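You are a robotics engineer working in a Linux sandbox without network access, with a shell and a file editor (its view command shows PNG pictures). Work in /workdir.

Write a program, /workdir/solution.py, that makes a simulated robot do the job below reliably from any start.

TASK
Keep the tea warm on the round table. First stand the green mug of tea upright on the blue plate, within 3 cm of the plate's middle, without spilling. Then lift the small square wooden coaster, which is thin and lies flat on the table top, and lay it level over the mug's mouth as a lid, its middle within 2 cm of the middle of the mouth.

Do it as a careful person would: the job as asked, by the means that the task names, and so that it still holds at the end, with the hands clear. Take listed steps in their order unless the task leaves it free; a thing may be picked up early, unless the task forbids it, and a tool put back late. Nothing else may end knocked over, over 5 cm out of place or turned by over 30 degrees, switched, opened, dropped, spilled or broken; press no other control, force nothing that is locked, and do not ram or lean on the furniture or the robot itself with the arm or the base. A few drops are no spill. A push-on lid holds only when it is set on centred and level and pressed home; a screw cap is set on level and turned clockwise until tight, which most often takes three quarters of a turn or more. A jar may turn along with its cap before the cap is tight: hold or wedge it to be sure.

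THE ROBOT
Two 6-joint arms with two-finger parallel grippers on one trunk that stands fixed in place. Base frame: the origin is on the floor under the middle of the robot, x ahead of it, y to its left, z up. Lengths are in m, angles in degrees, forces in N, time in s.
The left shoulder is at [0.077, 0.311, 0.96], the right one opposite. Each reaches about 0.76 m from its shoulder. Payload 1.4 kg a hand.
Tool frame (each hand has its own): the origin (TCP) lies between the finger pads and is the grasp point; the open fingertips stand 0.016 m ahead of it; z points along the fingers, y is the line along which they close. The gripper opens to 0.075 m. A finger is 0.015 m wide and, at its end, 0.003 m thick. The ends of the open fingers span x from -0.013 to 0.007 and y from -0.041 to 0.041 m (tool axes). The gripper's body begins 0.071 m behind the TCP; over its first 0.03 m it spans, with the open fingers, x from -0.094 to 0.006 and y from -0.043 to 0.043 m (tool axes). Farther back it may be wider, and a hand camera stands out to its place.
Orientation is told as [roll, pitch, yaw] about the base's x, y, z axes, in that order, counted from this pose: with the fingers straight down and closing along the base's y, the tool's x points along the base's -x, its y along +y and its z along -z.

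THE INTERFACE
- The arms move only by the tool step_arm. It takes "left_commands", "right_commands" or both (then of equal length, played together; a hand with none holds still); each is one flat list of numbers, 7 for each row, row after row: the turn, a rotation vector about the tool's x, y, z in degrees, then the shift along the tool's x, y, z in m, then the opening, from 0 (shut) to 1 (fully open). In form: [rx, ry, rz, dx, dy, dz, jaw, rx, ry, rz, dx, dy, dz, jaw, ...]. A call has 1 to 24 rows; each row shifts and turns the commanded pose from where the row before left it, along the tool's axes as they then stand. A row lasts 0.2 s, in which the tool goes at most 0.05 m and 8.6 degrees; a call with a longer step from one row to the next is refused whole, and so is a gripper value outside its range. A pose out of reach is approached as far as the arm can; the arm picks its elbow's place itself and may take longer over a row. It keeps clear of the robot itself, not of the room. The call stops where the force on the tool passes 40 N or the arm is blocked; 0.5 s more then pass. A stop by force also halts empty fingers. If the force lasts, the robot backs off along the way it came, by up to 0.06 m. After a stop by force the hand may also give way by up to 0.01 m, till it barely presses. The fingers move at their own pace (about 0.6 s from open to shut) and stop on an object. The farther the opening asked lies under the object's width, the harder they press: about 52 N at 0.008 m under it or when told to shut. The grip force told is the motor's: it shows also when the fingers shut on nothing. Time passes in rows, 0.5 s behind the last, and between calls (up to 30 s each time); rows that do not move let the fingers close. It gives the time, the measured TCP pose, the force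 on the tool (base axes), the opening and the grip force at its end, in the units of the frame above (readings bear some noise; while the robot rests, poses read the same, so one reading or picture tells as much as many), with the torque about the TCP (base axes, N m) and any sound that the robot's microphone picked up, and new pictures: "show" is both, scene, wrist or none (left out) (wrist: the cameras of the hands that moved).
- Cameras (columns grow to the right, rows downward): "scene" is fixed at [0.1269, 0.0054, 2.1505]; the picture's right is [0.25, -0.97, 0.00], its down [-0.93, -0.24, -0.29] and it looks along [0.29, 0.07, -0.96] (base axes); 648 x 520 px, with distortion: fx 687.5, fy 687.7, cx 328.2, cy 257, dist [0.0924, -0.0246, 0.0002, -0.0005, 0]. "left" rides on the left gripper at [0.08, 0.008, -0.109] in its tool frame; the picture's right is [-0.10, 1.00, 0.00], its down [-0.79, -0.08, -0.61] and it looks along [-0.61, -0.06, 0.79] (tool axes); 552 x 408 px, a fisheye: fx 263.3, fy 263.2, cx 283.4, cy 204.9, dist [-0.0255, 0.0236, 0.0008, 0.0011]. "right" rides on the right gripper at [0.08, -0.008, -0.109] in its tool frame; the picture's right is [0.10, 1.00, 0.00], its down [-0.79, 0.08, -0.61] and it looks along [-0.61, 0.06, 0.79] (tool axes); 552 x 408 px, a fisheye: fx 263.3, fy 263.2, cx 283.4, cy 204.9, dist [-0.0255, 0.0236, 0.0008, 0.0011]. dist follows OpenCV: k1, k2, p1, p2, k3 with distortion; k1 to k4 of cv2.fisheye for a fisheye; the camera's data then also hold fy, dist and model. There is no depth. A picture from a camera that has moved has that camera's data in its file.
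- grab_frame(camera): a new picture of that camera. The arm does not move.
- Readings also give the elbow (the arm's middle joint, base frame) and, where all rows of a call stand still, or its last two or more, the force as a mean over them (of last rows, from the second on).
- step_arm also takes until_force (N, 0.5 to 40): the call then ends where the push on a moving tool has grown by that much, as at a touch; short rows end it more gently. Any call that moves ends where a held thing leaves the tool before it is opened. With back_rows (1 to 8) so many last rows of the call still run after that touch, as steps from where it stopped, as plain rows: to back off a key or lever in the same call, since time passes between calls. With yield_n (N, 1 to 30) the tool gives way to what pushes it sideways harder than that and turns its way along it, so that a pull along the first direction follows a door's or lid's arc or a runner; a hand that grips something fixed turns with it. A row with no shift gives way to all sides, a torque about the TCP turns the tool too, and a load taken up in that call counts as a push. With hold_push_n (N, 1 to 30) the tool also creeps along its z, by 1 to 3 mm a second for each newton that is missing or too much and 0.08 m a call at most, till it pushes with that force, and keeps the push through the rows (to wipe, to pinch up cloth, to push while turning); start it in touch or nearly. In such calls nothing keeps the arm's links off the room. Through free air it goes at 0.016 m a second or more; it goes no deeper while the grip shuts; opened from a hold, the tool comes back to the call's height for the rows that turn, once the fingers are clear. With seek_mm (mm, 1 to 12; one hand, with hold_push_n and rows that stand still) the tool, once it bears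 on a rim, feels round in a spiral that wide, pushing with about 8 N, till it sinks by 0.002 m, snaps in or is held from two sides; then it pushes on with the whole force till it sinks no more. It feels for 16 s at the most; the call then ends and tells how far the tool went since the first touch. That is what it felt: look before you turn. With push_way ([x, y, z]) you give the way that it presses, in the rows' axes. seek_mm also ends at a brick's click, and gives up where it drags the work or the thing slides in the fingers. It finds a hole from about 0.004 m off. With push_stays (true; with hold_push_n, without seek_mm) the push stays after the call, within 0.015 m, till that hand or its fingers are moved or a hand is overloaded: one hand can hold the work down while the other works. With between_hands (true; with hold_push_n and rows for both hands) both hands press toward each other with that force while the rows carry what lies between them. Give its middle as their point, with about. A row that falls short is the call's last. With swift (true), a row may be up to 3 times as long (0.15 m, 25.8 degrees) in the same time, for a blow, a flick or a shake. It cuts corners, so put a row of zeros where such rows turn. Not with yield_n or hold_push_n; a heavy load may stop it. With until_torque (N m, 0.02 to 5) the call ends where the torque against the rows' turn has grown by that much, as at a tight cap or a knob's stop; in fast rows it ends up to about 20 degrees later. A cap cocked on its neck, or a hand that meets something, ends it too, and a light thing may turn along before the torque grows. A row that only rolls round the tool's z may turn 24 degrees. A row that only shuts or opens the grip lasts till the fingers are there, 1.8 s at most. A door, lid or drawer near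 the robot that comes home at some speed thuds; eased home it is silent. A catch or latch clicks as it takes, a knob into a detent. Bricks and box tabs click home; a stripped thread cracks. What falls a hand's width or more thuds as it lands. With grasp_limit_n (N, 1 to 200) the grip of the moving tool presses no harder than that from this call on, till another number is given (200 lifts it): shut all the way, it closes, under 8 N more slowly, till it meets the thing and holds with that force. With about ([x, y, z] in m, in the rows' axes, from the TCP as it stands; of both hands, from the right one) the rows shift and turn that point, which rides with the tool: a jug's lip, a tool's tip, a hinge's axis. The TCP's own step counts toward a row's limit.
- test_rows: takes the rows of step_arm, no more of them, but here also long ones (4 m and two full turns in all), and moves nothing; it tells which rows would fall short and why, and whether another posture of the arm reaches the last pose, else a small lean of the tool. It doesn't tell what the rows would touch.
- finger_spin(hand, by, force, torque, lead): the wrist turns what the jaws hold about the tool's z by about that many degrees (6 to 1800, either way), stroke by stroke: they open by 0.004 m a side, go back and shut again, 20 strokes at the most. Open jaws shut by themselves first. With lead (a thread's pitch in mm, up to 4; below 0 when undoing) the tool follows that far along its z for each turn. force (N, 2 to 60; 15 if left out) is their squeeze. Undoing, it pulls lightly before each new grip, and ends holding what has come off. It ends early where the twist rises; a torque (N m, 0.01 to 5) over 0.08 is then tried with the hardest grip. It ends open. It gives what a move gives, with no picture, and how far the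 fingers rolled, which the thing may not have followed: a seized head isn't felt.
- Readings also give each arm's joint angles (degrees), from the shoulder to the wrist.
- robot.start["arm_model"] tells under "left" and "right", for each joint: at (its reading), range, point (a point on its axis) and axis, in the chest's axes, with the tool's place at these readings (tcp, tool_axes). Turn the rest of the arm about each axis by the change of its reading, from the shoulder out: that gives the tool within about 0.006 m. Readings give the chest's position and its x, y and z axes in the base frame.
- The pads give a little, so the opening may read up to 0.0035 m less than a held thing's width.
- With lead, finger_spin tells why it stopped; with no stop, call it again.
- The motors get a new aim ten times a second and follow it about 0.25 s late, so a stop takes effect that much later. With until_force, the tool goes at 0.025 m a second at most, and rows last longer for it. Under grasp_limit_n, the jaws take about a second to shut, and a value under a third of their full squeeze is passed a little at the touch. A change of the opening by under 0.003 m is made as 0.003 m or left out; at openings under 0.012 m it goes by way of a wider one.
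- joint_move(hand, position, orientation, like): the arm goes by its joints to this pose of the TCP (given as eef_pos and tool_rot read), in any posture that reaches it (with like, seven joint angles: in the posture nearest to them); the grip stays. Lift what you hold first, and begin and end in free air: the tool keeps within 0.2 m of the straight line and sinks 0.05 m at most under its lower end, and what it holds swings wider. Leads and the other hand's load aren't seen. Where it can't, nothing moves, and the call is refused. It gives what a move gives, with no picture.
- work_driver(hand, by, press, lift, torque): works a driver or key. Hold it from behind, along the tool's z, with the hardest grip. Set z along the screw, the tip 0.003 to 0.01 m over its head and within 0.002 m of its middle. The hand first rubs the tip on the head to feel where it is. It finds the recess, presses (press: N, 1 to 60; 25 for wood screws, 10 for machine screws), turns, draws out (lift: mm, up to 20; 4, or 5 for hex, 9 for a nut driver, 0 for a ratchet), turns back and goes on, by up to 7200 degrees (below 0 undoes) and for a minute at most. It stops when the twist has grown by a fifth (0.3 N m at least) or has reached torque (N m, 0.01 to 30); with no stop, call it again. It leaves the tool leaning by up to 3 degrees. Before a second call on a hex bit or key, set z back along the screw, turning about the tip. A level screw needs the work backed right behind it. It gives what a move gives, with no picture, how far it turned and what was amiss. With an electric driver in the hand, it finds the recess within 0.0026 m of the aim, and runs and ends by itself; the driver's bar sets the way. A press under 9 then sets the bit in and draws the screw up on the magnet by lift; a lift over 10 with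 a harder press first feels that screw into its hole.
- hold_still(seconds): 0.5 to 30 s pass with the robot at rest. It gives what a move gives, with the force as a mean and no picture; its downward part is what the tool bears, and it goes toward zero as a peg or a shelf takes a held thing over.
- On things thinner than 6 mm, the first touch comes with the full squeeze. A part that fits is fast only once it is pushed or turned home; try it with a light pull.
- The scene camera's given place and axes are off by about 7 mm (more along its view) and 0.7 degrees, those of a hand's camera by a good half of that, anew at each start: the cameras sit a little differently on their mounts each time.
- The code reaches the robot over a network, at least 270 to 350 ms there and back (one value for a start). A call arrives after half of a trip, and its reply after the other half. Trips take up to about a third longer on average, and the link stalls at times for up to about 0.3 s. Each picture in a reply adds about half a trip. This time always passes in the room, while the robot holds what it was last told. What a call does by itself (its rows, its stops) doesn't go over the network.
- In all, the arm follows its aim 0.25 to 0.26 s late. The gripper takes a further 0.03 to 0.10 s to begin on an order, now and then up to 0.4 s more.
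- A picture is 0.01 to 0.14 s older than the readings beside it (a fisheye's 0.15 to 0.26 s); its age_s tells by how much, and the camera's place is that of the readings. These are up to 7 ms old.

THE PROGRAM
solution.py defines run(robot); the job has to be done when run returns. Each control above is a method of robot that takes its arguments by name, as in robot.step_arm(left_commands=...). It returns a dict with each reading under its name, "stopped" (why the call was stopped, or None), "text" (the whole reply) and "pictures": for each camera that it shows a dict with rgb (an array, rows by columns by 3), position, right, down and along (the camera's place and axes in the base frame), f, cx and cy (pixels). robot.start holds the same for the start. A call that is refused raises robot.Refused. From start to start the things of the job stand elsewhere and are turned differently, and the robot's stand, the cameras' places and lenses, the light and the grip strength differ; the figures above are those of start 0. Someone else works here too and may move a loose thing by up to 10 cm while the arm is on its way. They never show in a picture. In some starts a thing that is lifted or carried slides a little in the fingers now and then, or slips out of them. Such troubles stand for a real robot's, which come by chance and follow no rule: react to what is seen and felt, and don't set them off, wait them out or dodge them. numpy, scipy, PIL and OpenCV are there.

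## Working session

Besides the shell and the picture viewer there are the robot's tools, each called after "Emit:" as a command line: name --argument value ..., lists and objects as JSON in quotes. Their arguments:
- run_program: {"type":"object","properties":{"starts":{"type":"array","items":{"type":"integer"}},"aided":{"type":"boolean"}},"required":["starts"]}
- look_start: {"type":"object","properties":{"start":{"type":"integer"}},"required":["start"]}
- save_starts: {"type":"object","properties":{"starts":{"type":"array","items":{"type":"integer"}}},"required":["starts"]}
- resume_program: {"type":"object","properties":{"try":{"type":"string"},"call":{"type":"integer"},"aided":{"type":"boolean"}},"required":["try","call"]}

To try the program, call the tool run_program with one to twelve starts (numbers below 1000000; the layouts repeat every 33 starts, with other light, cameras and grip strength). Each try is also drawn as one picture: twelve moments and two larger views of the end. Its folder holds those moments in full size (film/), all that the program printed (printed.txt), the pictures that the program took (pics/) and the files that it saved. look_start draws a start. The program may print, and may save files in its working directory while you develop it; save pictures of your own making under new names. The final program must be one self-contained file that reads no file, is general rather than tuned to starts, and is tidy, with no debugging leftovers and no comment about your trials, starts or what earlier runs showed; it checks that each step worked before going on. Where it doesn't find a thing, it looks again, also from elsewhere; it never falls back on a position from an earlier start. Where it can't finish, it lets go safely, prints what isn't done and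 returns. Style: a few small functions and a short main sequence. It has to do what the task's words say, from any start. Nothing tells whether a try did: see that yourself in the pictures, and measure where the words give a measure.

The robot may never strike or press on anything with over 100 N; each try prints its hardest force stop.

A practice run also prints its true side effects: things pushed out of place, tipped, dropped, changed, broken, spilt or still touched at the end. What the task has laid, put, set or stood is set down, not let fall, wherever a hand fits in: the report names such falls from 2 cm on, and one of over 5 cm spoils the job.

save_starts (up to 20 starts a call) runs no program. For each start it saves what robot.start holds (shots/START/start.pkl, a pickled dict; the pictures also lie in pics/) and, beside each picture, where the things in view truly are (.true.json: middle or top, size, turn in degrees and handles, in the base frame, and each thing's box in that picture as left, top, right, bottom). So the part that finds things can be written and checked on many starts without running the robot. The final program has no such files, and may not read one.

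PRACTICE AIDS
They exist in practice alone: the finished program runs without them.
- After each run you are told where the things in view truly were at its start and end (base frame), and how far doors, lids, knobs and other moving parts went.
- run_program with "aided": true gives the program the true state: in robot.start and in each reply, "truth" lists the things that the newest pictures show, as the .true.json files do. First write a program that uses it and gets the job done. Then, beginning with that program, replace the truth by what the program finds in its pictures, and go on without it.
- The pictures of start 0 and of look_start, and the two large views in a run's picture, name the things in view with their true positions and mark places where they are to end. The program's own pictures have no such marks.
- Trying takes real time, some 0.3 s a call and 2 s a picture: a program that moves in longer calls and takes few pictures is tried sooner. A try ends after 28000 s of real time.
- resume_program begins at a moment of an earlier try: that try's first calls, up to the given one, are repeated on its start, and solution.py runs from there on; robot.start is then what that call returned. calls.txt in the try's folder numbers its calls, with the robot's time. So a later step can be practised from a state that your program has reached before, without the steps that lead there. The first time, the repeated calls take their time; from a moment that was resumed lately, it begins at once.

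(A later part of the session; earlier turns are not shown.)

```bash
cd /workdir; cat src/d_scene.py src/e_plan.py
```

```text
# ---------------------------------------------------------------- the things on the table

NEAR, FAR = (14, 9, 6, 4, 3, 3), (40, 28, 18, 12, 8, 5, 3, 3)


def shows(support, share=0.4):
    agreeing, in_view = support
    return agreeing > max(8, share * in_view)


def belies(support):
    agreeing, in_view = support
    return in_view > 12 and agreeing < 0.3 * in_view


def refit(view, name, guess, spread):
    """The best fit of one thing near a guess, and its support."""
    fits = [fit(view, {name: guess}, {name: spread}, reaches) for reaches in (NEAR, FAR)]
    poses, support = max(fits, key=lambda result: result[1][name])
    return poses[name], support[name]


class Scene:
    """Where the things stand. The fixed camera sets the frame; the hands are placed in it by their cameras."""

    def __init__(self, robot):
        self.robot, self.hands = robot, [Hand(robot, side) for side in ('left', 'right')]
        self.things, self.camera, self.lidded = {}, None, False

    def __getitem__(self, name):
        return self.things[name]

    @property
    def carrier(self):
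        return next((hand for hand in self.hands if hand.held), None)

    @property
    def held(self):
        return self.carrier and self.carrier.held

    @property
    def plated(self):
        """Whether the mug stands in the plate's middle; until the lid is on, with some leeway to spare."""
        leeway = 0.027 if self.lidded else 0.015
        return 'mug' in self.things and self.held != 'mug' and span(self['mug'].p - self['plate'].p) < leeway

    def inset(self, points):
        """How far inside the table's edge."""
        return TABLE_RADIUS - span(points - self['table'].p)

    def view(self):
        view = View(self.robot.grab_frame(camera='scene')['pictures']['scene'])
        view.pose = self.camera or view.pose
        return view

    def find_table(self, view):
        guess = search(view, 'table', TABLE_TOP, lambda places: places[..., 0] > TABLE_RADIUS + 0.15)
        poses, support = fit(view, {'table': guess}, {'camera': doubt(up=0.01), 'table': doubt(0.02)}, (12, 8, 5, 3))
        if not shows(support['table']):
            raise Setback("the table isn't found")
        self.things['table'] = poses['table']
        self.camera = view.pose = poses['camera']

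    def find(self, view, name, near=None):
        """Look for a thing all over the table, or about a place and at its height; True if it is found."""
        def allowed(places):
            if near is not None:
                return span(places - near) < 0.04
            return (self.inset(places) > 0) & (self.inset(places) < TABLE_RADIUS - TRAY_RADIUS)

        guess = search(view, name, TABLE_TOP if near is None else near[2], allowed)
        if name == 'mug' and span(guess.p - self['plate'].p) < PLATE_RADIUS:
            guess += Z * PLATE_FLOOR
        poses, support = fit(view, {name: guess}, {name: doubt(0.01, twist=5 * (name == 'coaster'))}, (6, 4, 3, 3))
        found = shows(support[name], 0.55 if name == 'coaster' else 0.4)
        if found:
            self.things[name] = with_handle(view, poses[name]) if name == 'mug' else poses[name]
        return found

    def survey(self):
        """Find all that is not in a hand: with the fixed camera, or else with the hands' cameras.

        An arm that holds something may hide the rest, which is then checked as the hand goes on.
        """
        view = self.view()
        if 'table' not in self.things:
            self.find_table(view)
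        mouth_hidden = 'mug' in self.things and not self.held and not self.find(view, 'mug')
        self.lidded = mouth_hidden and self.find(view, 'coaster', self['mug'].p + Z * MUG_HEIGHT)
        for name in ('plate',) if self.lidded else ('plate', 'mug', 'coaster'):
            if name == self.held or self.find(view, name):
                continue
            others = (self.look(hand, 'table') for hand in self.hands if not hand.held)
            if not any(self.find(other, name) for other in others) and not self.held:
                raise Setback(f"the {name} isn't found")
        if self.lidded:
            self.look(min(self.hands, key=lambda hand: span(hand.pose.p - self['mug'].p)), 'plate', loose='mug')

    def look(self, hand, anchor, loose=None):
        """Find where the hand truly is, counted from the anchor thing; the loose thing is placed anew."""
        view = hand.view()
        if hand.held:
            self.things[hand.held] = hand.pose @ hand.grip
        doubts = {name: doubt(0.003, twist=2 * (name == 'coaster')) for name in self.things if name != hand.held}
        doubts[anchor][:2] = 0
        if loose:
            doubts[loose] = doubt(0.015, twist=8 * (loose == 'coaster'))
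        target, screen, clear = loose or anchor, hand.held or self.lidded and 'coaster', view.clear
        if screen and screen != target:
            view.clear = clear * (1 - view.cover(self[screen].place(np.vstack(body(screen)))))
        fits = [fit(view, self.things, {**doubts, 'camera': doubt(0.005, 0.005, 1, 1) * wide}, reaches, hand.pose.p)
                for wide, reaches in ((1, NEAR), (3, FAR))]
        poses, support = max(fits, key=lambda result: sum(np.sqrt(agreeing) for agreeing, _ in result[1].values()))
        around = sum(agreeing for name, (agreeing, _) in support.items() if name != target or name == 'table')
        as_expected = shows(support[target], 0.7) and span(poses['camera'].p - view.pose.p) < 0.01
        if around < 15 and not as_expected or target != 'table' and belies(support[target]):
            raise Setback(f"the {hand.side} hand doesn't see the {target} where it was")
        hand.seen_at(poses['camera'])
        view.pose, view.clear = poses['camera'], clear
        if loose:
            self.things[loose] = poses[loose]
        if hand.held:
            self.things[hand.held] = self.held_mug(hand, view) if hand.held == 'mug' else self.held_coaster(hand)
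            hand.grip = hand.pose.inverse() @ self[hand.held]
        return view

    def find_lean(self, hand):
        """A mug that has slipped may lean on the plate's rim: try some slants under its mouth."""
        view, mug = self.look(hand, 'table'), self['mug']
        mouth = mug.place(Z * MUG_HEIGHT)
        slants = turn(np.cross(Z, level(bearing(mouth - self['plate'].p))), np.array([-12, 0, 12, 24]) * DEG)
        guesses = Pose(mouth + Z * 0.004, slants @ mug.R) @ Pose(-Z * MUG_HEIGHT)
        fits = [refit(view, 'mug', guess, doubt(0.005, 0.005, 5)) for guess in guesses]
        mug, support = max(fits, key=lambda result: result[1])
        if shows(support) and span(mug.R[:, 2]) > 4 * DEG:
            self.things['mug'] = mug

    def held_mug(self, hand, view):
        """Where the mug hangs now. If it fits far better so, it has swung about the finger pads."""
        hung = hand.pose @ Pose(np.zeros(3), turn(Y, np.array([0, -15, 15]) * DEG)) @ hand.grip
        fits = [refit(view, 'mug', guess, doubt(0.005, 0.005, 4)) for guess in hung]
        mug, support = fits[np.argmax([agreeing for _, (agreeing, _) in fits] * np.array([1.25, 1, 1]))]
        return mug if shows(support) else hung[0]

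    def held_coaster(self, hand):
        """Where the coaster is now, by the fixed camera: the hand's own has it edge-on."""
        view, self.things['coaster'] = self.view(), hand.pose @ hand.grip
        coaster, support = refit(view, 'coaster', self['coaster'], doubt(0.01, twist=8))
        if shows(support):
            return coaster
        self.find(view, 'coaster', self['coaster'].p)
        return self['coaster']

    def room(self, points, ignore=()):
        """How far these points are from the nearest obstacle, each taken as an upright cylinder."""
        ignore = {*ignore, self.held, 'handle' if self.held == 'mug' else None}
        posts = {'table': ('table', Z * 0, TABLE_RADIUS),
                 'tray': ('table', Z * TRAY_HEIGHT, TRAY_RADIUS),
                 'plate': ('plate', Z * PLATE_RIM, PLATE_RADIUS),
                 'mug': ('mug', Z * MUG_HEIGHT, MUG_RADIUS),
                 'handle': ('mug', vector(0.06, 0, 0.077), 0.016),
                 'coaster': ('coaster', Z * COASTER_THICK, COASTER_HALF * np.sqrt(2))}
        tops = [(self[name].place(top), radius)
                for post, (name, top, radius) in posts.items() if name in self.things and post not in ignore]
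        gaps = [np.maximum(span(points - top) - radius, points[..., 2] - top[2]) for top, radius in tops]
        return np.min([0.55 - abs(points[..., 1]), *gaps], axis=0)

    def comfort(self, hand, poses, opening=GRIP_OPENING, ignore=()):
        """How well these tool poses suit the arm's joints and the room about the hand: 1 is ample, 0 is none."""
        middles, radii, gaps = hull(opening)
        room = self.room(poses.each().place(middles), ('coaster', *ignore))
        ease = hand.ease(poses)
        return np.minimum(ease, ((room - radii) / gaps).min(-1) + 0.05 * ease)


# ---------------------------------------------------------------- planning

HEADINGS = np.arange(-180, 180, 5) * DEG
WALL_DIPS, PRESS_DIPS = np.arange(24, 59, 2) * DEG, np.arange(42, 71, 2) * DEG
PINCH_DIPS, LID_DIPS = np.arange(0, 17, 4) * DEG, np.arange(0, 7, 2) * DEG
FIRMNESS = (WALL_DIPS[:, None, None] - 15 * DEG) / (25 * DEG)
PAD, PAD_FROM_MIDDLE = np.array([-0.0015, 0, 0.009]), 0.053
CLEARANCE, CROSSING, TIP_BACK, BESIDE_PLATE = 0.012, PLATE_RIM + 0.009, 11 * DEG, PLATE_RADIUS + 2 * MUG_RADIUS


def wall_grips():
    """The mug in tool axes, for each dip, when its left or right wall is pinched well above the tea."""
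    dip = WALL_DIPS[:, None]
    slant = FINGER_WIDTH * np.sin(dip)
    depth = np.minimum(0.033, (0.042 - slant) * np.tan(dip))
    end = vector((depth / np.tan(dip) - slant) / 2, [0.035, -0.035], MUG_HEIGHT - depth)
    return (Pose(end, attitude(0, dip)) @ Pose(-FINGER_END)).inverse()


def corner_grip(heading, roll):
    """The coaster in tool axes when level fingers pinch its corner; heading 0 runs along its diagonal."""
    pad = vector(1, 1, 0) * PAD_FROM_MIDDLE / np.sqrt(2) + Z * COASTER_THICK / 2
    return (Pose(pad, attitude(225 * DEG + heading, 0, roll)) @ Pose(-PAD)).inverse()


def over(place, grip, slant=np.eye(3)):
    """Tool poses, one for each heading, that have the gripped thing at this place: upright, or at this slant."""
    return Pose(place, slant @ turn(Z, HEADINGS)) @ grip.inverse().each()


def wrist_yaw(hand, poses):
    return abs(hand.joints(poses)[0][..., 4])


def mug_comfort(scene, hand, poses, ignore=('mug', 'handle')):
    return np.minimum(scene.comfort(hand, poses, ignore=ignore), hand.ease(poses + Z * 0.025))


def plate_middle(scene):
    return scene['plate'].p + Z * PLATE_FLOOR


def delivery(scene, hand):
    """How well the hand could stand the mug on the plate with each grip; steeper fingers hold it more firmly."""
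    comfort = mug_comfort(scene, hand, over(plate_middle(scene), wall_grips()))
    return np.minimum(comfort.max(-1, keepdims=True), FIRMNESS)


def demand(scene):
    """How well one grip has to suit both the mug and the plate. Else the mug is brought nearer first."""
    near = span(scene['mug'].p - scene['plate'].p) < BESIDE_PLATE + 0.04
    return min(0.3 if near else 0.8, max(delivery(scene, hand).max() for hand in scene.hands) - 0.2)


def plan_mug(scene, hands):
    """The hand and its pose to take the mug."""
    mug = scene['mug']
    poses = over(mug.p, wall_grips(), mug.R)
    dry = (poses.place(FINGER_END) - mug.place(Z * TEA_LEVEL))[..., 2] / 0.005
    take = np.minimum([mug_comfort(scene, hand, poses, ['mug']) for hand in hands], np.minimum(dry, FIRMNESS))
    both = np.minimum(take, [delivery(scene, hand) for hand in hands])
    scores = both if both.max() > demand(scene) else take
    turned = np.array([wrist_yaw(hand, poses) for hand in hands])
    side, *choice = peak(np.minimum(scores, 1.5) + 0.3 * WALL_DIPS[:, None, None] - 0.5 * turned)
    if scores[(side, *choice)] < 0:
        raise Setback('the mug or the plate is out of reach')
    return hands[side], poses[tuple(choice)]


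def plan_handover(scene, hand):
    """A free place near the plate from which the mug can be brought on."""
    ring = scene['plate'].p + np.vstack([circle(BESIDE_PLATE + more, 24) for more in (0, 0.03)])
    free = ((scene.inset(ring) > 0.065) & (span(ring - scene['table'].p) > TRAY_RADIUS + 0.09)
            & (span(ring - scene['coaster'].p) > 0.14))
    if not free.any():
        raise Setback('there is no free place for the mug')
    both = hand, max(scene.hands, key=lambda other: delivery(scene, other).max())
    comfort = np.min([mug_comfort(scene, h, over(ring[free, None], hand.grip)).max(-1) for h in both], axis=0)
    return ring[free][np.argmax(np.minimum(comfort, 1.5) - 2 * span(ring[free] - scene['mug'].p))]


def plan_mug_place(scene, hand):
    """Where the held mug goes: on the plate, unless another grip or hand would reach that far better."""
    poses = over(plate_middle(scene), hand.grip)
    if mug_comfort(scene, hand, poses).max() < demand(scene) - 0.5:
        poses = over(plan_handover(scene, hand), hand.grip)
    comfort = np.minimum(mug_comfort(scene, hand, poses), 1.5)
    return poses[np.argmax(comfort - 0.6 * wrist_yaw(hand, poses))] @ hand.grip


def plan_carry(scene, start, goal):
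    """The legs of the mug's way: up, on to the plate's side, and over its rim.

    All are low, so that a fall is short; the mug is tipped back a little to get its front over the rim.
    """
    way, twist = start.p - goal.p, bearing(goal.R.T @ start.R[:, 0])
    length = max(span(way), 0.015)
    left = np.r_[1, np.arange(0, length - 0.005, 0.02)[::-1] / length]
    places = goal.p + np.outer(left, way)
    apart, marks = span(places - scene['plate'].p), (0, 0.06, 0.12, BESIDE_PLATE - 0.02, BESIDE_PLATE - 0.005)
    places[:, 2] = TABLE_TOP + np.interp(apart, marks, (PLATE_FLOOR + CLEARANCE, *[CROSSING] * 3, CLEARANCE))
    tipped = turn(np.cross(Z, level(bearing(way))), np.interp(apart, marks, (0, 0, TIP_BACK, TIP_BACK, 0)))
    poses = Pose(places, tipped @ goal.R @ turn(Z, left * twist))
    rise = np.argmax(apart < marks[-1])
    return [poses[leg] for leg in np.split(np.arange(len(left)), [1, rise] if rise > 2 else [1])]


def lid_grip(grip):
    """The point of the held coaster that goes over the mug's axis: a little aside, to let the lower finger in."""
    tip = grip.inverse().place(finger(1, 0)[[0, 2]])
    nearest = tip[span(tip).argmin()]
    aside = np.clip(MUG_RADIUS + 0.009 - span(nearest), 0, 0.009)
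    return grip @ Pose(-aside * level(bearing(nearest)))


def dipped(poses, point, dips):
    """Level tool poses with the fingers tipped down about this point of the tool, once for each dip."""
    pivots = poses.place(point)
    return Pose(pivots, turn(np.cross(Z, poses.R[..., 2]), dips)) @ (poses + -pivots)


def lid_poses(scene, hand, grip):
    """Tool poses that have the held coaster on the mug's rim, and how well they suit."""
    poses = dipped(over(scene['mug'].p + Z * MUG_HEIGHT, lid_grip(grip)), PAD + Z * 0.09, LID_DIPS)
    comfort = np.minimum(scene.comfort(hand, poses), hand.ease(poses + (Z * 0.04 - poses.R[..., 2] * 0.03)))
    return poses, np.minimum(comfort, 1.2) + 0.02 * comfort - 5 * LID_DIPS[:, None]


def pinch_poses(scene, hand, grip, coasters):
    """Tool poses that pinch the corners of these coaster poses, and how well they suit."""
    corners = coasters.each() @ Pose(np.zeros(3), turn(Z, np.arange(4) * 90 * DEG))
    poses = dipped(corners @ grip.inverse(), PAD, PINCH_DIPS)
    back = poses + -0.045 * poses.R[..., 2]
    comfort = np.min([scene.comfort(hand, poses), hand.ease(back), hand.ease(back + Z * 0.08)], axis=0)
    return poses, np.minimum(comfort, 1.5) - abs(PINCH_DIPS - 8 * DEG)[:, None, None]


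def pinch_ways(scene):
    """All ways to hold the coaster by a corner, with how well each could lay it on the mug."""
    grips = [corner_grip(heading * DEG, roll * DEG) for heading in np.arange(-75, 76, 7.5) for roll in (90, -90)]
    ways = [(hand, grip, lid_poses(scene, hand, grip)[1].max()) for hand in scene.hands for grip in grips]
    return [way for way in ways if way[2] > 0]


def plan_pinch(scene):
    """The hand, its pose and its grip to pinch the coaster as it lies, or None if it has to be slid first."""
    best = 0.5, None
    for hand, grip, lay in pinch_ways(scene):
        poses, comfort = pinch_poses(scene, hand, grip, scene['coaster'][None])
        score = min(comfort.max(), lay + 0.3) + 0.1 * (comfort.max() + lay)
        if score > best[0]:
            dip, _, corner = peak(comfort)
            best = score, (hand, poses[dip, 0, corner], poses[0, 0, corner].inverse() @ scene['coaster'])
    return best[1]


def plan_edge(scene):
    """The place on the table's edge to slide the coaster to."""
    coaster, plate = scene['coaster'], scene['plate'].p
    outward = level(np.arange(130, 231, 2) * DEG)
    corner = abs(outward @ coaster.R).sum(-1) / np.sqrt(2)
    inset = np.clip(PAD_FROM_MIDDLE * corner - 0.023, 0.015, 0.026)
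    places = scene['table'].p + outward * (TABLE_RADIUS - inset)[:, None]
    pinches = [np.minimum(pinch_poses(scene, hand, grip, Pose(places, coaster.R))[1].max((0, 2)), lay + 0.3)
               for hand, grip, lay in pinch_ways(scene)]
    passing = span(np.linspace(coaster.p, places, 12)[2:] - plate).min(0) - min(0.135, span(coaster.p - plate) - 0.01)
    clear = np.minimum(passing / 0.02, (span(places - plate) - 0.16) / 0.015)
    scores = np.minimum(np.max([0 * clear, *pinches], axis=0), clear.clip(max=1.3))
    best = np.argmax(scores - 2 * span(places - coaster.p))
    if scores[best] < 0.3:
        raise Setback("no place on the table's edge suits the coaster")
    return places[best]


def plan_press(scene, hands, edge):
    """The hand and its first pose to slide the coaster with a fingertip, and the place to slide it to.

    Only a steep finger takes the coaster along, so one that lies far off is first drawn nearer by a corner.
    """
    coaster = scene['coaster'].p
    way, inward = level(bearing(edge - coaster)), level(bearing(scene['table'].p - edge))
    corner = max(0.75 * body('coaster')[0] @ scene['coaster'].R.T, key=way.dot)
    goals, offsets = np.array([edge, coaster + 0.06 * way]), np.array([0.008 * inward, corner])
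    ends = np.array([coaster + offsets, goals + offsets]) + Z * COASTER_THICK
    poses = Pose(ends[:, :, None, None], attitude(HEADINGS, PRESS_DIPS[:, None])) @ Pose(-FINGER_END)
    comfort = np.array([scene.comfort(hand, poses + Z * 0.01, 0).min(0) for hand in hands])
    scores = np.minimum(comfort, ramp(PRESS_DIPS[:, None], 35 * DEG, 60 * DEG))
    scores[:, 1] -= 0.2 if span(edge - coaster) > 0.12 else np.inf
    turned = np.array([wrist_yaw(hand, poses).max(0) for hand in hands])
    side, stage, *choice = peak(scores - 0.3 * turned - 0.1 * PRESS_DIPS[:, None])
    if comfort[(side, stage, *choice)] < 0.1:
        raise Setback('the coaster is out of reach')
    return hands[side], poses[(0, stage, *choice)], goals[stage]
```

```bash
cd /workdir; cat src/b_vision.py; cat dev/hooks.py
```

```text
# ---------------------------------------------------------------- seeing

SHAPE_DOUBT = 0.0006


class View:
    """A picture with its lens, its camera's pose, and how well each pixel's colour suits each thing."""

    def __init__(self, picture):
        self.lens = picture
        u, _, v = np.linalg.svd(np.array([picture['right'], picture['down'], picture['along']], float).T)
        self.pose = Pose(np.array(picture['position'], float), u @ v)
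        self.rgb = cv2.GaussianBlur(np.float32(picture['rgb']), (0, 0), 0.6)
        self.clear = cv2.erode(np.float32(self.rgb.sum(-1) > 12), np.ones((3, 3)), borderValue=0)
        r, g, b = self.rgb.transpose(2, 0, 1) / (self.rgb.sum(-1) + 30)
        yellow = self.rgb[..., 1] - self.rgb[..., 2]
        yellow = yellow / max(np.percentile(yellow, 93), 20)
        self.colour = {
            'table': ramp(r - b, 0.04, 0.16),
            'plate': ramp(b - np.maximum(r, g), 0.04, 0.14),
            'mug': ramp(g - np.maximum(r, b), -0.02, 0.05) * ramp(g - b, 0.03, 0.09),
            'coaster': ramp(r - g, 0.02, 0.06) * ramp(g - b, 0, 0.04) * ramp(yellow + 3 * (g - b), 1.45, 0.85),
            'fingers': ramp(np.ptp([r, g, b], axis=0), 0.2, 0.08) * ramp(self.rgb.min(-1), 150, 120)}

    def pixels(self, points):
        lens, d = self.lens, self.lens['dist']
        x, y, z = np.moveaxis((points - self.pose.p) @ self.pose.R, -1, 0)
        if lens['model'] == 'fisheye':
            r = np.hypot(x, y) + 1e-12
            angle = np.arctan2(r, z)
            scale = angle * np.polyval([*d[3::-1], 1], angle ** 2) / r
            x, y = x * scale, y * scale
        else:
            x, y = x / z, y / z
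            r2 = np.minimum(x * x + y * y, 1.5)
            scale = np.polyval([d[4], d[1], d[0], 1], r2)
            x, y = (x * scale + 2 * d[2] * x * y + d[3] * (r2 + 2 * x * x),
                    y * scale + 2 * d[3] * x * y + d[2] * (r2 + 2 * y * y))
        return vector(lens['f'] * x + lens['cx'], lens['fy'] * y + lens['cy'])

    def cover(self, corners):
        """The part of the picture that a convex body covers, with a border."""
        between = np.linspace(corners, corners[:, None], 5)
        hull = cv2.convexHull(np.int32(self.pixels(between.reshape(-1, 3))))
        return cv2.polylines(cv2.fillConvexPoly(np.zeros_like(self.clear), hull, 1), [hull], True, 1, 5)


def sample(image, pixels):
    return cv2.remap(image, np.float32(pixels), None, cv2.INTER_LINEAR)


def hoop(radius, height, count):
    """Points round a circle and the steps from one to the next, anticlockwise."""
    points = circle(radius, count)
    return points + Z * height, np.cross(Z, points) * 2 * np.pi / count


def silhouette(foot, head, eye, cuts=1):
    """Outline of the convex body between two level polygons, as seen from eye."""
    side = np.roll(foot, -1, 0) - foot
    facing = np.einsum('ij,ij->i', np.cross(side, head - foot), eye - foot) > 0
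    points, steps = [], []
    for corners, face_seen in ((head, eye[2] > head[0, 2]), (foot, eye[2] < foot[0, 2])):
        step = (np.roll(corners, -1, 0) - corners) / cuts
        sense = np.where(facing != (corners is head), 1, -1)[:, None]
        for k in range(cuts):
            points.append((corners + step * (k + 0.5))[facing != face_seen])
            steps.append((step * sense)[facing != face_seen])
    for i in np.flatnonzero(facing != np.roll(facing, 1)):
        count = int(np.linalg.norm(head[i] - foot[i]) / 0.005) + 1
        step = (head[i] - foot[i]) / count
        points.append(foot[i] + step * (np.arange(count)[:, None] + 0.5))
        steps.append(np.tile(-step if facing[i] else step, (count, 1)))
    return np.vstack(points), np.vstack(steps)


def body(name):
    """The polygons at the foot and at the head of a thing."""
    if name == 'table':
        return circle(TABLE_RADIUS, 480) - Z * TABLE_SLAB, circle(TABLE_RADIUS, 480) - Z * 0.001
    if name == 'mug':
        return circle(MUG_FOOT, 64) + Z * 0.002, circle(MUG_RADIUS, 64) + Z * (MUG_HEIGHT - 0.001)
    square = COASTER_HALF * np.array([[1, 1, 0], [-1, 1, 0], [-1, -1, 0], [1, -1, 0]])
    return square, square + Z * COASTER_THICK


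def outlines(name, eye):
    """The lines of a thing that show from eye, in its own frame: (kind, points, steps)."""
    if name == 'table':
        inlay, steps = hoop(INLAY_RADIUS, 0, 480)
        plain = span(inlay - eye) < 5 * eye[2]
        edge, along = silhouette(*body(name), eye)
        rays = np.linspace(eye, edge, 20)
        free = ((span(rays) > TRAY_RADIUS) | (rays[..., 2] > TRAY_HEIGHT)).all(0)
        return [('edge', edge[free], along[free])] + [('stripe', inlay[plain], steps[plain])] * int(plain.any())
    if name == 'plate':
        return [('edge', *hoop(PLATE_RADIUS, PLATE_RIM, 100))] * int(eye[2] > PLATE_RIM + 0.015)
    if name == 'mug':
        mouth, steps = hoop(MOUTH_RADIUS, MUG_HEIGHT, 48)
        return ([('edge', mouth, -steps)] * int(eye[2] > MUG_HEIGHT + 0.02)
                + [('edge', *silhouette(*body(name), eye))] * int(eye[2] < 0.5))
    if name == 'coaster':
        return [('edge', *silhouette(*body(name), eye, 20))]
    lines = [np.vstack(np.linspace(side[:-1], side[1:], 6, endpoint=False, axis=1))
             for side in (OPEN_FINGER[::-1], OPEN_FINGER * [1, -1, 1])]
    return [('edge', (line[1:] + line[:-1]) / 2, np.diff(line, axis=0)) for line in lines]


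def nearest_edges(view, name, kind, pixels, normals, reach):
    """For each outline point: how far along its normal the picture has that line, and how surely."""
    offsets = np.arange(-reach - 3, reach + 3.1, 0.5)
    track = pixels[:, None] + normals[:, None] * offsets[:, None]
    rgb, own, clear = (sample(image, track) for image in (view.rgb, view.colour[name], view.clear))
    clear *= (sample(view.colour['mug'], track) < 0.5) | (name == 'mug')

    def at(values, k):
        return values[:, 6 + k:len(offsets) - 6 + k]

    if kind == 'stripe':
        pale = rgb[..., 1] + rgb[..., 2]
        score = 1.5 * (at(pale, 0) - np.maximum(at(pale, -6), at(pale, 6))) * at(own, -6) * at(own, 6)
    else:
        darker = ramp(at(rgb[..., 0], 4) / (at(rgb[..., 0], -4) + 1), 1.1, 1.4) * (name == 'coaster')
        score = np.linalg.norm(at(rgb, -2) - at(rgb, 2), axis=-1) * (at(own, -4) - at(own, 4) * (1 - darker))
    seen = at(clear, -5) * at(clear, 5) > 0.9
    score = np.maximum(score, 0) * seen
    offsets = offsets[6:-6]
    best = np.argmax(score * np.exp(-0.5 * (offsets / reach) ** 2), axis=1)
    inner = np.clip(best, 1, len(offsets) - 2)
    a, b, c = (score[np.arange(len(best)), inner + k] for k in (-1, 0, 1))
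    found = offsets[inner] + 0.25 * np.clip((c - a) / np.maximum(2 * b - a - c, 1e-6), -2, 2)
    return found, ramp(b, 6, 20) * (best == inner), seen[:, len(offsets) // 2]


def match(view, name, pose, reach):
    """Outline points of a thing, their pull on the picture (per m), misses, weights and shares in view.

    Pull and miss are in pixels, or in a coarser unit for what is so near that its shape is the greater doubt.
    """
    rows = [np.zeros((0, 9))]
    for kind, points, steps in outlines(name, pose.inverse().place(view.pose.p)):
        points, steps = pose.place(points), steps @ pose.R.T
        pixels = view.pixels(points)
        along = (view.pixels(points + steps * 0.01) - pixels) * 100
        length = np.linalg.norm(along, axis=1) + 1e-9
        normals = along[:, ::-1] * [-1, 1] / length[:, None]
        pull = ((view.pixels(points + 1e-5 * np.eye(3)[:, None]) - pixels) * normals).sum(-1).T / 1e-5
        unit = np.hypot(1, SHAPE_DOUBT * (name != 'fingers') * np.linalg.norm(pull, axis=1, keepdims=True))
        miss, sure, seen = nearest_edges(view, name, kind, pixels, normals * unit, reach)
        share = np.minimum(length / 4, 1) * (np.linalg.norm(points - view.pose.p, axis=1) > 0.04)
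        rows.append(np.column_stack([points, pull / unit, miss, sure * share, seen * share]))
    rows = np.vstack(rows)
    return rows[:, :3], rows[:, 3:6], rows[:, 6], rows[:, 7], rows[:, 8]


def nudged(pose, change, pivot):
    return Pose(pivot + change[:3], turn(change[3:])) @ (pose + -pivot)


def doubt(across=0.0, up=0.0, tilt=0.0, twist=0.0):
    """How far a pose may be off, in m and degrees."""
    return np.array([across, across, up, tilt * DEG, tilt * DEG, twist * DEG])


def fit(view, poses, doubts, reaches, pivot=None):
    """Move things and camera (which turns about pivot) until the outlines lie on the picture's edges.

    doubts names the things to be used, and 'camera' if it may move; reaches are in pixels, one a round.
    Returns the new poses and each thing's support: how many outline points agree, and how many are in view.
    """
    names = [name for name in doubts if name != 'camera']
    poses, given = {name: poses[name] for name in names}, view.pose
    spread = np.concatenate([doubts.get(name, doubt()) for name in ['camera'] + names])
    pivot = view.pose.p if pivot is None else pivot
    moved = np.zeros(len(spread))
    for reach in reaches:
        matches = [match(view, name, poses[name], reach) for name in names]
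        blocks = []
        for i, (name, (points, pull, *_)) in enumerate(zip(names, matches), 1):
            block = np.zeros((len(points), len(spread)))
            block[:, :6] = -np.hstack([pull, np.cross(points - pivot, pull)])
            block[:, 6 * i:6 * i + 6] = np.hstack([pull, np.cross(points - poses[name].p, pull)])
            blocks.append(block * spread)
        slope = np.vstack(blocks)
        miss, weight = (np.concatenate([m[k] for m in matches]) for k in (2, 3))
        step, blur = np.zeros(len(spread)), max(reach / 4, 1)
        for scale in np.geomspace(reach, blur, 6):
            trust = weight / (1 + ((miss - slope @ step) / scale) ** 2) ** 2 / (2 * blur) ** 2
            step = np.linalg.solve((slope.T * trust) @ slope + np.eye(len(spread)), slope.T @ (trust * miss) - moved)
        moved += step
        change = (step * spread).reshape(-1, 6)
        view.pose, pivot = nudged(view.pose, change[0], pivot), pivot + change[0, :3]
        poses = {name: nudged(poses[name], c, poses[name].p) for name, c in zip(names, change[1:])}
    poses['camera'], view.pose = view.pose, given
    agree = [m[3][abs(m[2] - block @ step) < 1.5].sum() for m, block in zip(matches, blocks)]
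    return poses, {name: (a, m[4].sum()) for name, a, m in zip(names, agree, matches)}


def search(view, name, height, allowed):
    """The pose, standing at this height, where the picture looks most like the thing."""
    cell = 0.0025
    places = vector(*np.mgrid[0.15:1.4:cell, -0.75:0.75:cell], height)
    size, lift, band = {'table': (TABLE_RADIUS, 0, 0.02),
                        'plate': (PLATE_RADIUS, PLATE_RIM, 0.015),
                        'mug': (MOUTH_RADIUS, MUG_HEIGHT, -0.006),
                        'coaster': (COASTER_HALF, COASTER_THICK, 0.012)}[name]
    image = sample(view.colour[name] - 0.5, view.pixels(places + Z * lift))
    half = int((size + 0.04) / cell)
    grid = vector(*np.mgrid[-half:half + 1, -half:half + 1], 0) * cell
    spins, scores = turn(Z, np.arange(0, 90, 6 if name == 'coaster' else 90) * DEG), []
    for spin in spins:
        outside = ((abs(grid @ spin).max(-1) if name == 'coaster' else span(grid)) - size) / band
        inner, outer = (outside > -1) & (outside <= 0), (outside > 0) & (outside < 1)
        contrast = inner / inner.sum() - outer / outer.sum()
        scores.append(cv2.filter2D(image, -1, contrast, borderType=cv2.BORDER_CONSTANT))
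    spin, *place = peak(np.where(allowed(places), scores, -1))
    return Pose(places[tuple(place)], spins[spin])


def with_handle(view, mug):
    """The mug's pose with its x axis toward the handle; what lies in front of the wall tells nothing."""
    poses = Pose(mug.p, turn(Z, np.arange(0, 360, 3) * DEG))
    pixels = view.pixels(poses.each().place(HANDLE))
    unseen = sample(view.cover(mug.place(np.vstack(body('mug')))), pixels)
    green = ((sample(view.colour['mug'], pixels) - 0.3) * (1 - unseen)).sum(1)
    return poses[np.argmax(np.roll(green, 1) + green + np.roll(green, -1))]




# ================= development hooks
import pickle, time, traceback
np.set_printoptions(precision=1, suppress=True, linewidth=200)
LOG, COUNT, MOVES = [], {}, []
import builtins
_dev = open('dev.txt', 'w')
def print(*a, **k):
    builtins.print(*a, file=_dev, flush=True)
    if str(a[0]).startswith(('Setback', 'Not done')): builtins.print(*a)


class Proxy:
    def __init__(s, robot):
        s.r, s.n, s.start, s.Refused, s.last = robot, 0, robot.start, robot.Refused, robot.start
        s.truth = {t['name']: t for t in robot.start.get('truth', [])}

    def __getattr__(s, name):
        def call(**kw):
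            s.n += 1
            r = getattr(s.r, name)(**kw)
            if 'time' in r: s.last = r
            for l in r.get('text', '').split('\n'):
                if 'out of reach' in l: print('      !!', s.n, l[:400])
            s.truth.update({t['name']: t for t in r.get('truth', [])})
            for cam, p in (r.get('pictures') or {}).items():
                p['file'] = '%03d_%s' % (s.n, cam); p['k'] = COUNT[cam] = COUNT.get(cam, 0) + 1
            return r
        return call


def P(p): return (np.array(p.p), np.array(p.R))
def mm(v): return np.round(np.array(v) * 1000).astype(int)


_fit = fit
def fit(view, poses, doubts, reaches, pivot=None):
    out, sup = _fit(view, poses, doubts, reaches, pivot)
    LOG.append(dict(lens={k: v for k, v in view.lens.items() if k != 'rgb'}, cam=P(view.pose), clear=np.packbits(view.clear > 0.5),
                    poses={n: P(p) for n, p in poses.items()}, doubts=doubts, reaches=reaches, pivot=pivot,
                    out={n: P(p) for n, p in out.items()}, sup=sup, ctx=dict(CTX)))
    return out, sup


CTX = {}
_look = Scene.look
def look(s, hand, anchor, loose=None):
    n = len(LOG); before = hand.error
    CTX.update(side=hand.side, anchor=anchor, held=hand.held, gap=hand.gap, mount=P(hand.mount))
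    try:
        return _look(s, hand, anchor, loose)
    finally:
        fs = LOG[n:]
        if fs:
            fs[0]['reading'] = P(hand.reading); fs[0]['truth'] = dict(s.robot.truth)
        miss = hand.pose.p - hand.goal.p
        print('   look', fs and fs[0]['lens']['file'], anchor, 'err', mm(hand.error.p), rotvec(hand.error.R) / DEG, 'chg', mm(hand.error.p - before.p), 'miss', mm(miss), rotvec(hand.pose.R @ hand.goal.R.T) / DEG,
              '|'.join(' '.join('%s%d/%d' % (k[0], *v) for k, v in f['sup'].items()) for f in fs),
              ('held %s tilt %s grip %s' % (mm(s[hand.held].p), s[hand.held].R[:2, 2] / DEG, mm(hand.grip.p)) if hand.held else ''),
              ('inset %.1f' % (1000 * s.inset(s[loose].p)) if loose else ''))
        CTX.clear()
Scene.look = look

_play = Hand.play
def play(s, aims=(), pace=0.03, rest=0, show='none'):
    a0, m0 = s.aim, s.joints(s.reading)[0]
    try:
        _play(s, aims, pace, rest, show)
    finally:
        MOVES.append(dict(n=s.robot.n, side=s.side, a0=a0, m0=m0, a1=s.aim, m1=s.joints(s.reading)[0], load=s.load, brace=s.bracing(s.aim), pace=pace, aims=np.array(aims), held=s.held, who=traceback.extract_stack()[-3].name))
        if show == 'none':
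            r = s.reply; st = [f.name for f in traceback.extract_stack()[:-1]]
            print('%3d t%.0f' % (s.robot.n, r['time']), s.side[0], '/'.join(st[st.index('_run') + 1 if '_run' in st else -3:][-3:]), mm(s.pose.p), 'miss', mm(s.pose.p - s.goal.p), 'F', r[s.side + '_wrist_force'], 'gap %.4f' % s.gap, 'trim', s.trim / DEG, r['stopped'] or '', 'q', s.joints(s.reading)[0] / DEG,
                  *[l for l in r['text'].split('\n') if ':' not in l or not l.startswith(('time', 'left', 'right', 'chest'))])
Hand.play = play

_survey = Scene.survey
def survey(s):
    n = len(LOG)
    try:
        _survey(s)
    finally:
        print('SURVEY', {k: (mm(v.p).tolist(), round(float(bearing(v.R[:, 0]) / DEG))) for k, v in s.things.items()}, 'inset', 'coaster' in s.things and mm(s.inset(s['coaster'].p)),
              ' '.join('%s%d/%d' % (k[0], *v) for f in LOG[n:] for k, v in f['sup'].items()))
        if s.robot.truth: print('TRUTH', {k: (t.get('centre', t.get('top')), t.get('yaw'), t.get('tilt')) for k, t in s.robot.truth.items() if k in ('green mug', 'waffle plate', 'wooden coaster')})
Scene.survey = survey

_calibrate = calibrate
def calibrate(scene, hand):
    m = hand.mount
    _calibrate(scene, hand)
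    print('   CAL', hand.side, mm(hand.mount.p - m.p), rotvec(hand.mount.R @ m.R.T) / DEG, LOG[-1]['sup'])

_next_step = next_step
def next_step(scene):
    return None if MUG_ONLY and scene.plated else _next_step(scene)
MUG_ONLY = False

_find_lean = Scene.find_lean
def find_lean(s, hand):
    r = _find_lean(s, hand)
    print('NOTE lean', mm(s['mug'].p), s['mug'].R[:2, 2] / DEG, ' '.join('%d/%d' % f['sup']['mug'] for f in LOG[-4:]), 'true tilt', s.robot.truth.get('green mug', {}).get('tilt'))
    return r
Scene.find_lean = find_lean

_draw = draw
def draw(scene, hand, goal):
    print('NOTE press dip %.0f' % (-np.arcsin(hand.pose.R[2, 2]) / DEG))
    _draw(scene, hand, goal)

_pinch = pinch
def pinch(hand, name, grip, thickest):
    _pinch(hand, name, grip, thickest)
    if name == 'mug': print('NOTE dip %.0f gap %.4f' % (-np.arcsin(hand.pose.R[2, 2]) / DEG, hand.gap))

SCENE = []
_init = Scene.__init__
def init(s, robot):
    _init(s, robot); SCENE.append(s)
Scene.__init__ = init
DROP = {}
_drive = Hand.drive
def drive(s, goals, pace, learn=True):
    k = int(round(s.robot.start['left_eef_pos'][0] * 1e4))
    if s.held == 'mug' and k in DROP:
        plate = SCENE[0]['plate'].p; end = (goals[-1] @ s.grip).p; now = (s.pose @ s.grip).p
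        if span(end - plate) < 0.01 and span(now - plate) > 0.13:
            r = DROP.pop(k); part = 1 - r / span(now - plate)
            _drive(s, (s.pose + (end - now) * [1, 1, 0] * part)[None], pace)
            print('NOTE drop at', r)
            s.held = None; s.open(0.016); s.load = 0.0; s.relax(); s.opening = 0.04
            raise Setback('test drop')
    _drive(s, goals, pace, learn)
Hand.drive = drive

_run = run
def run(robot):
    t0 = time.process_time()
    try:
        _run(Proxy(robot))
    finally:
        print('cpu %.0f s' % (time.process_time() - t0))
        pickle.dump(MOVES, open('moves.pkl', 'wb'))
        pickle.dump(LOG, open('log.pkl', 'wb'))
```

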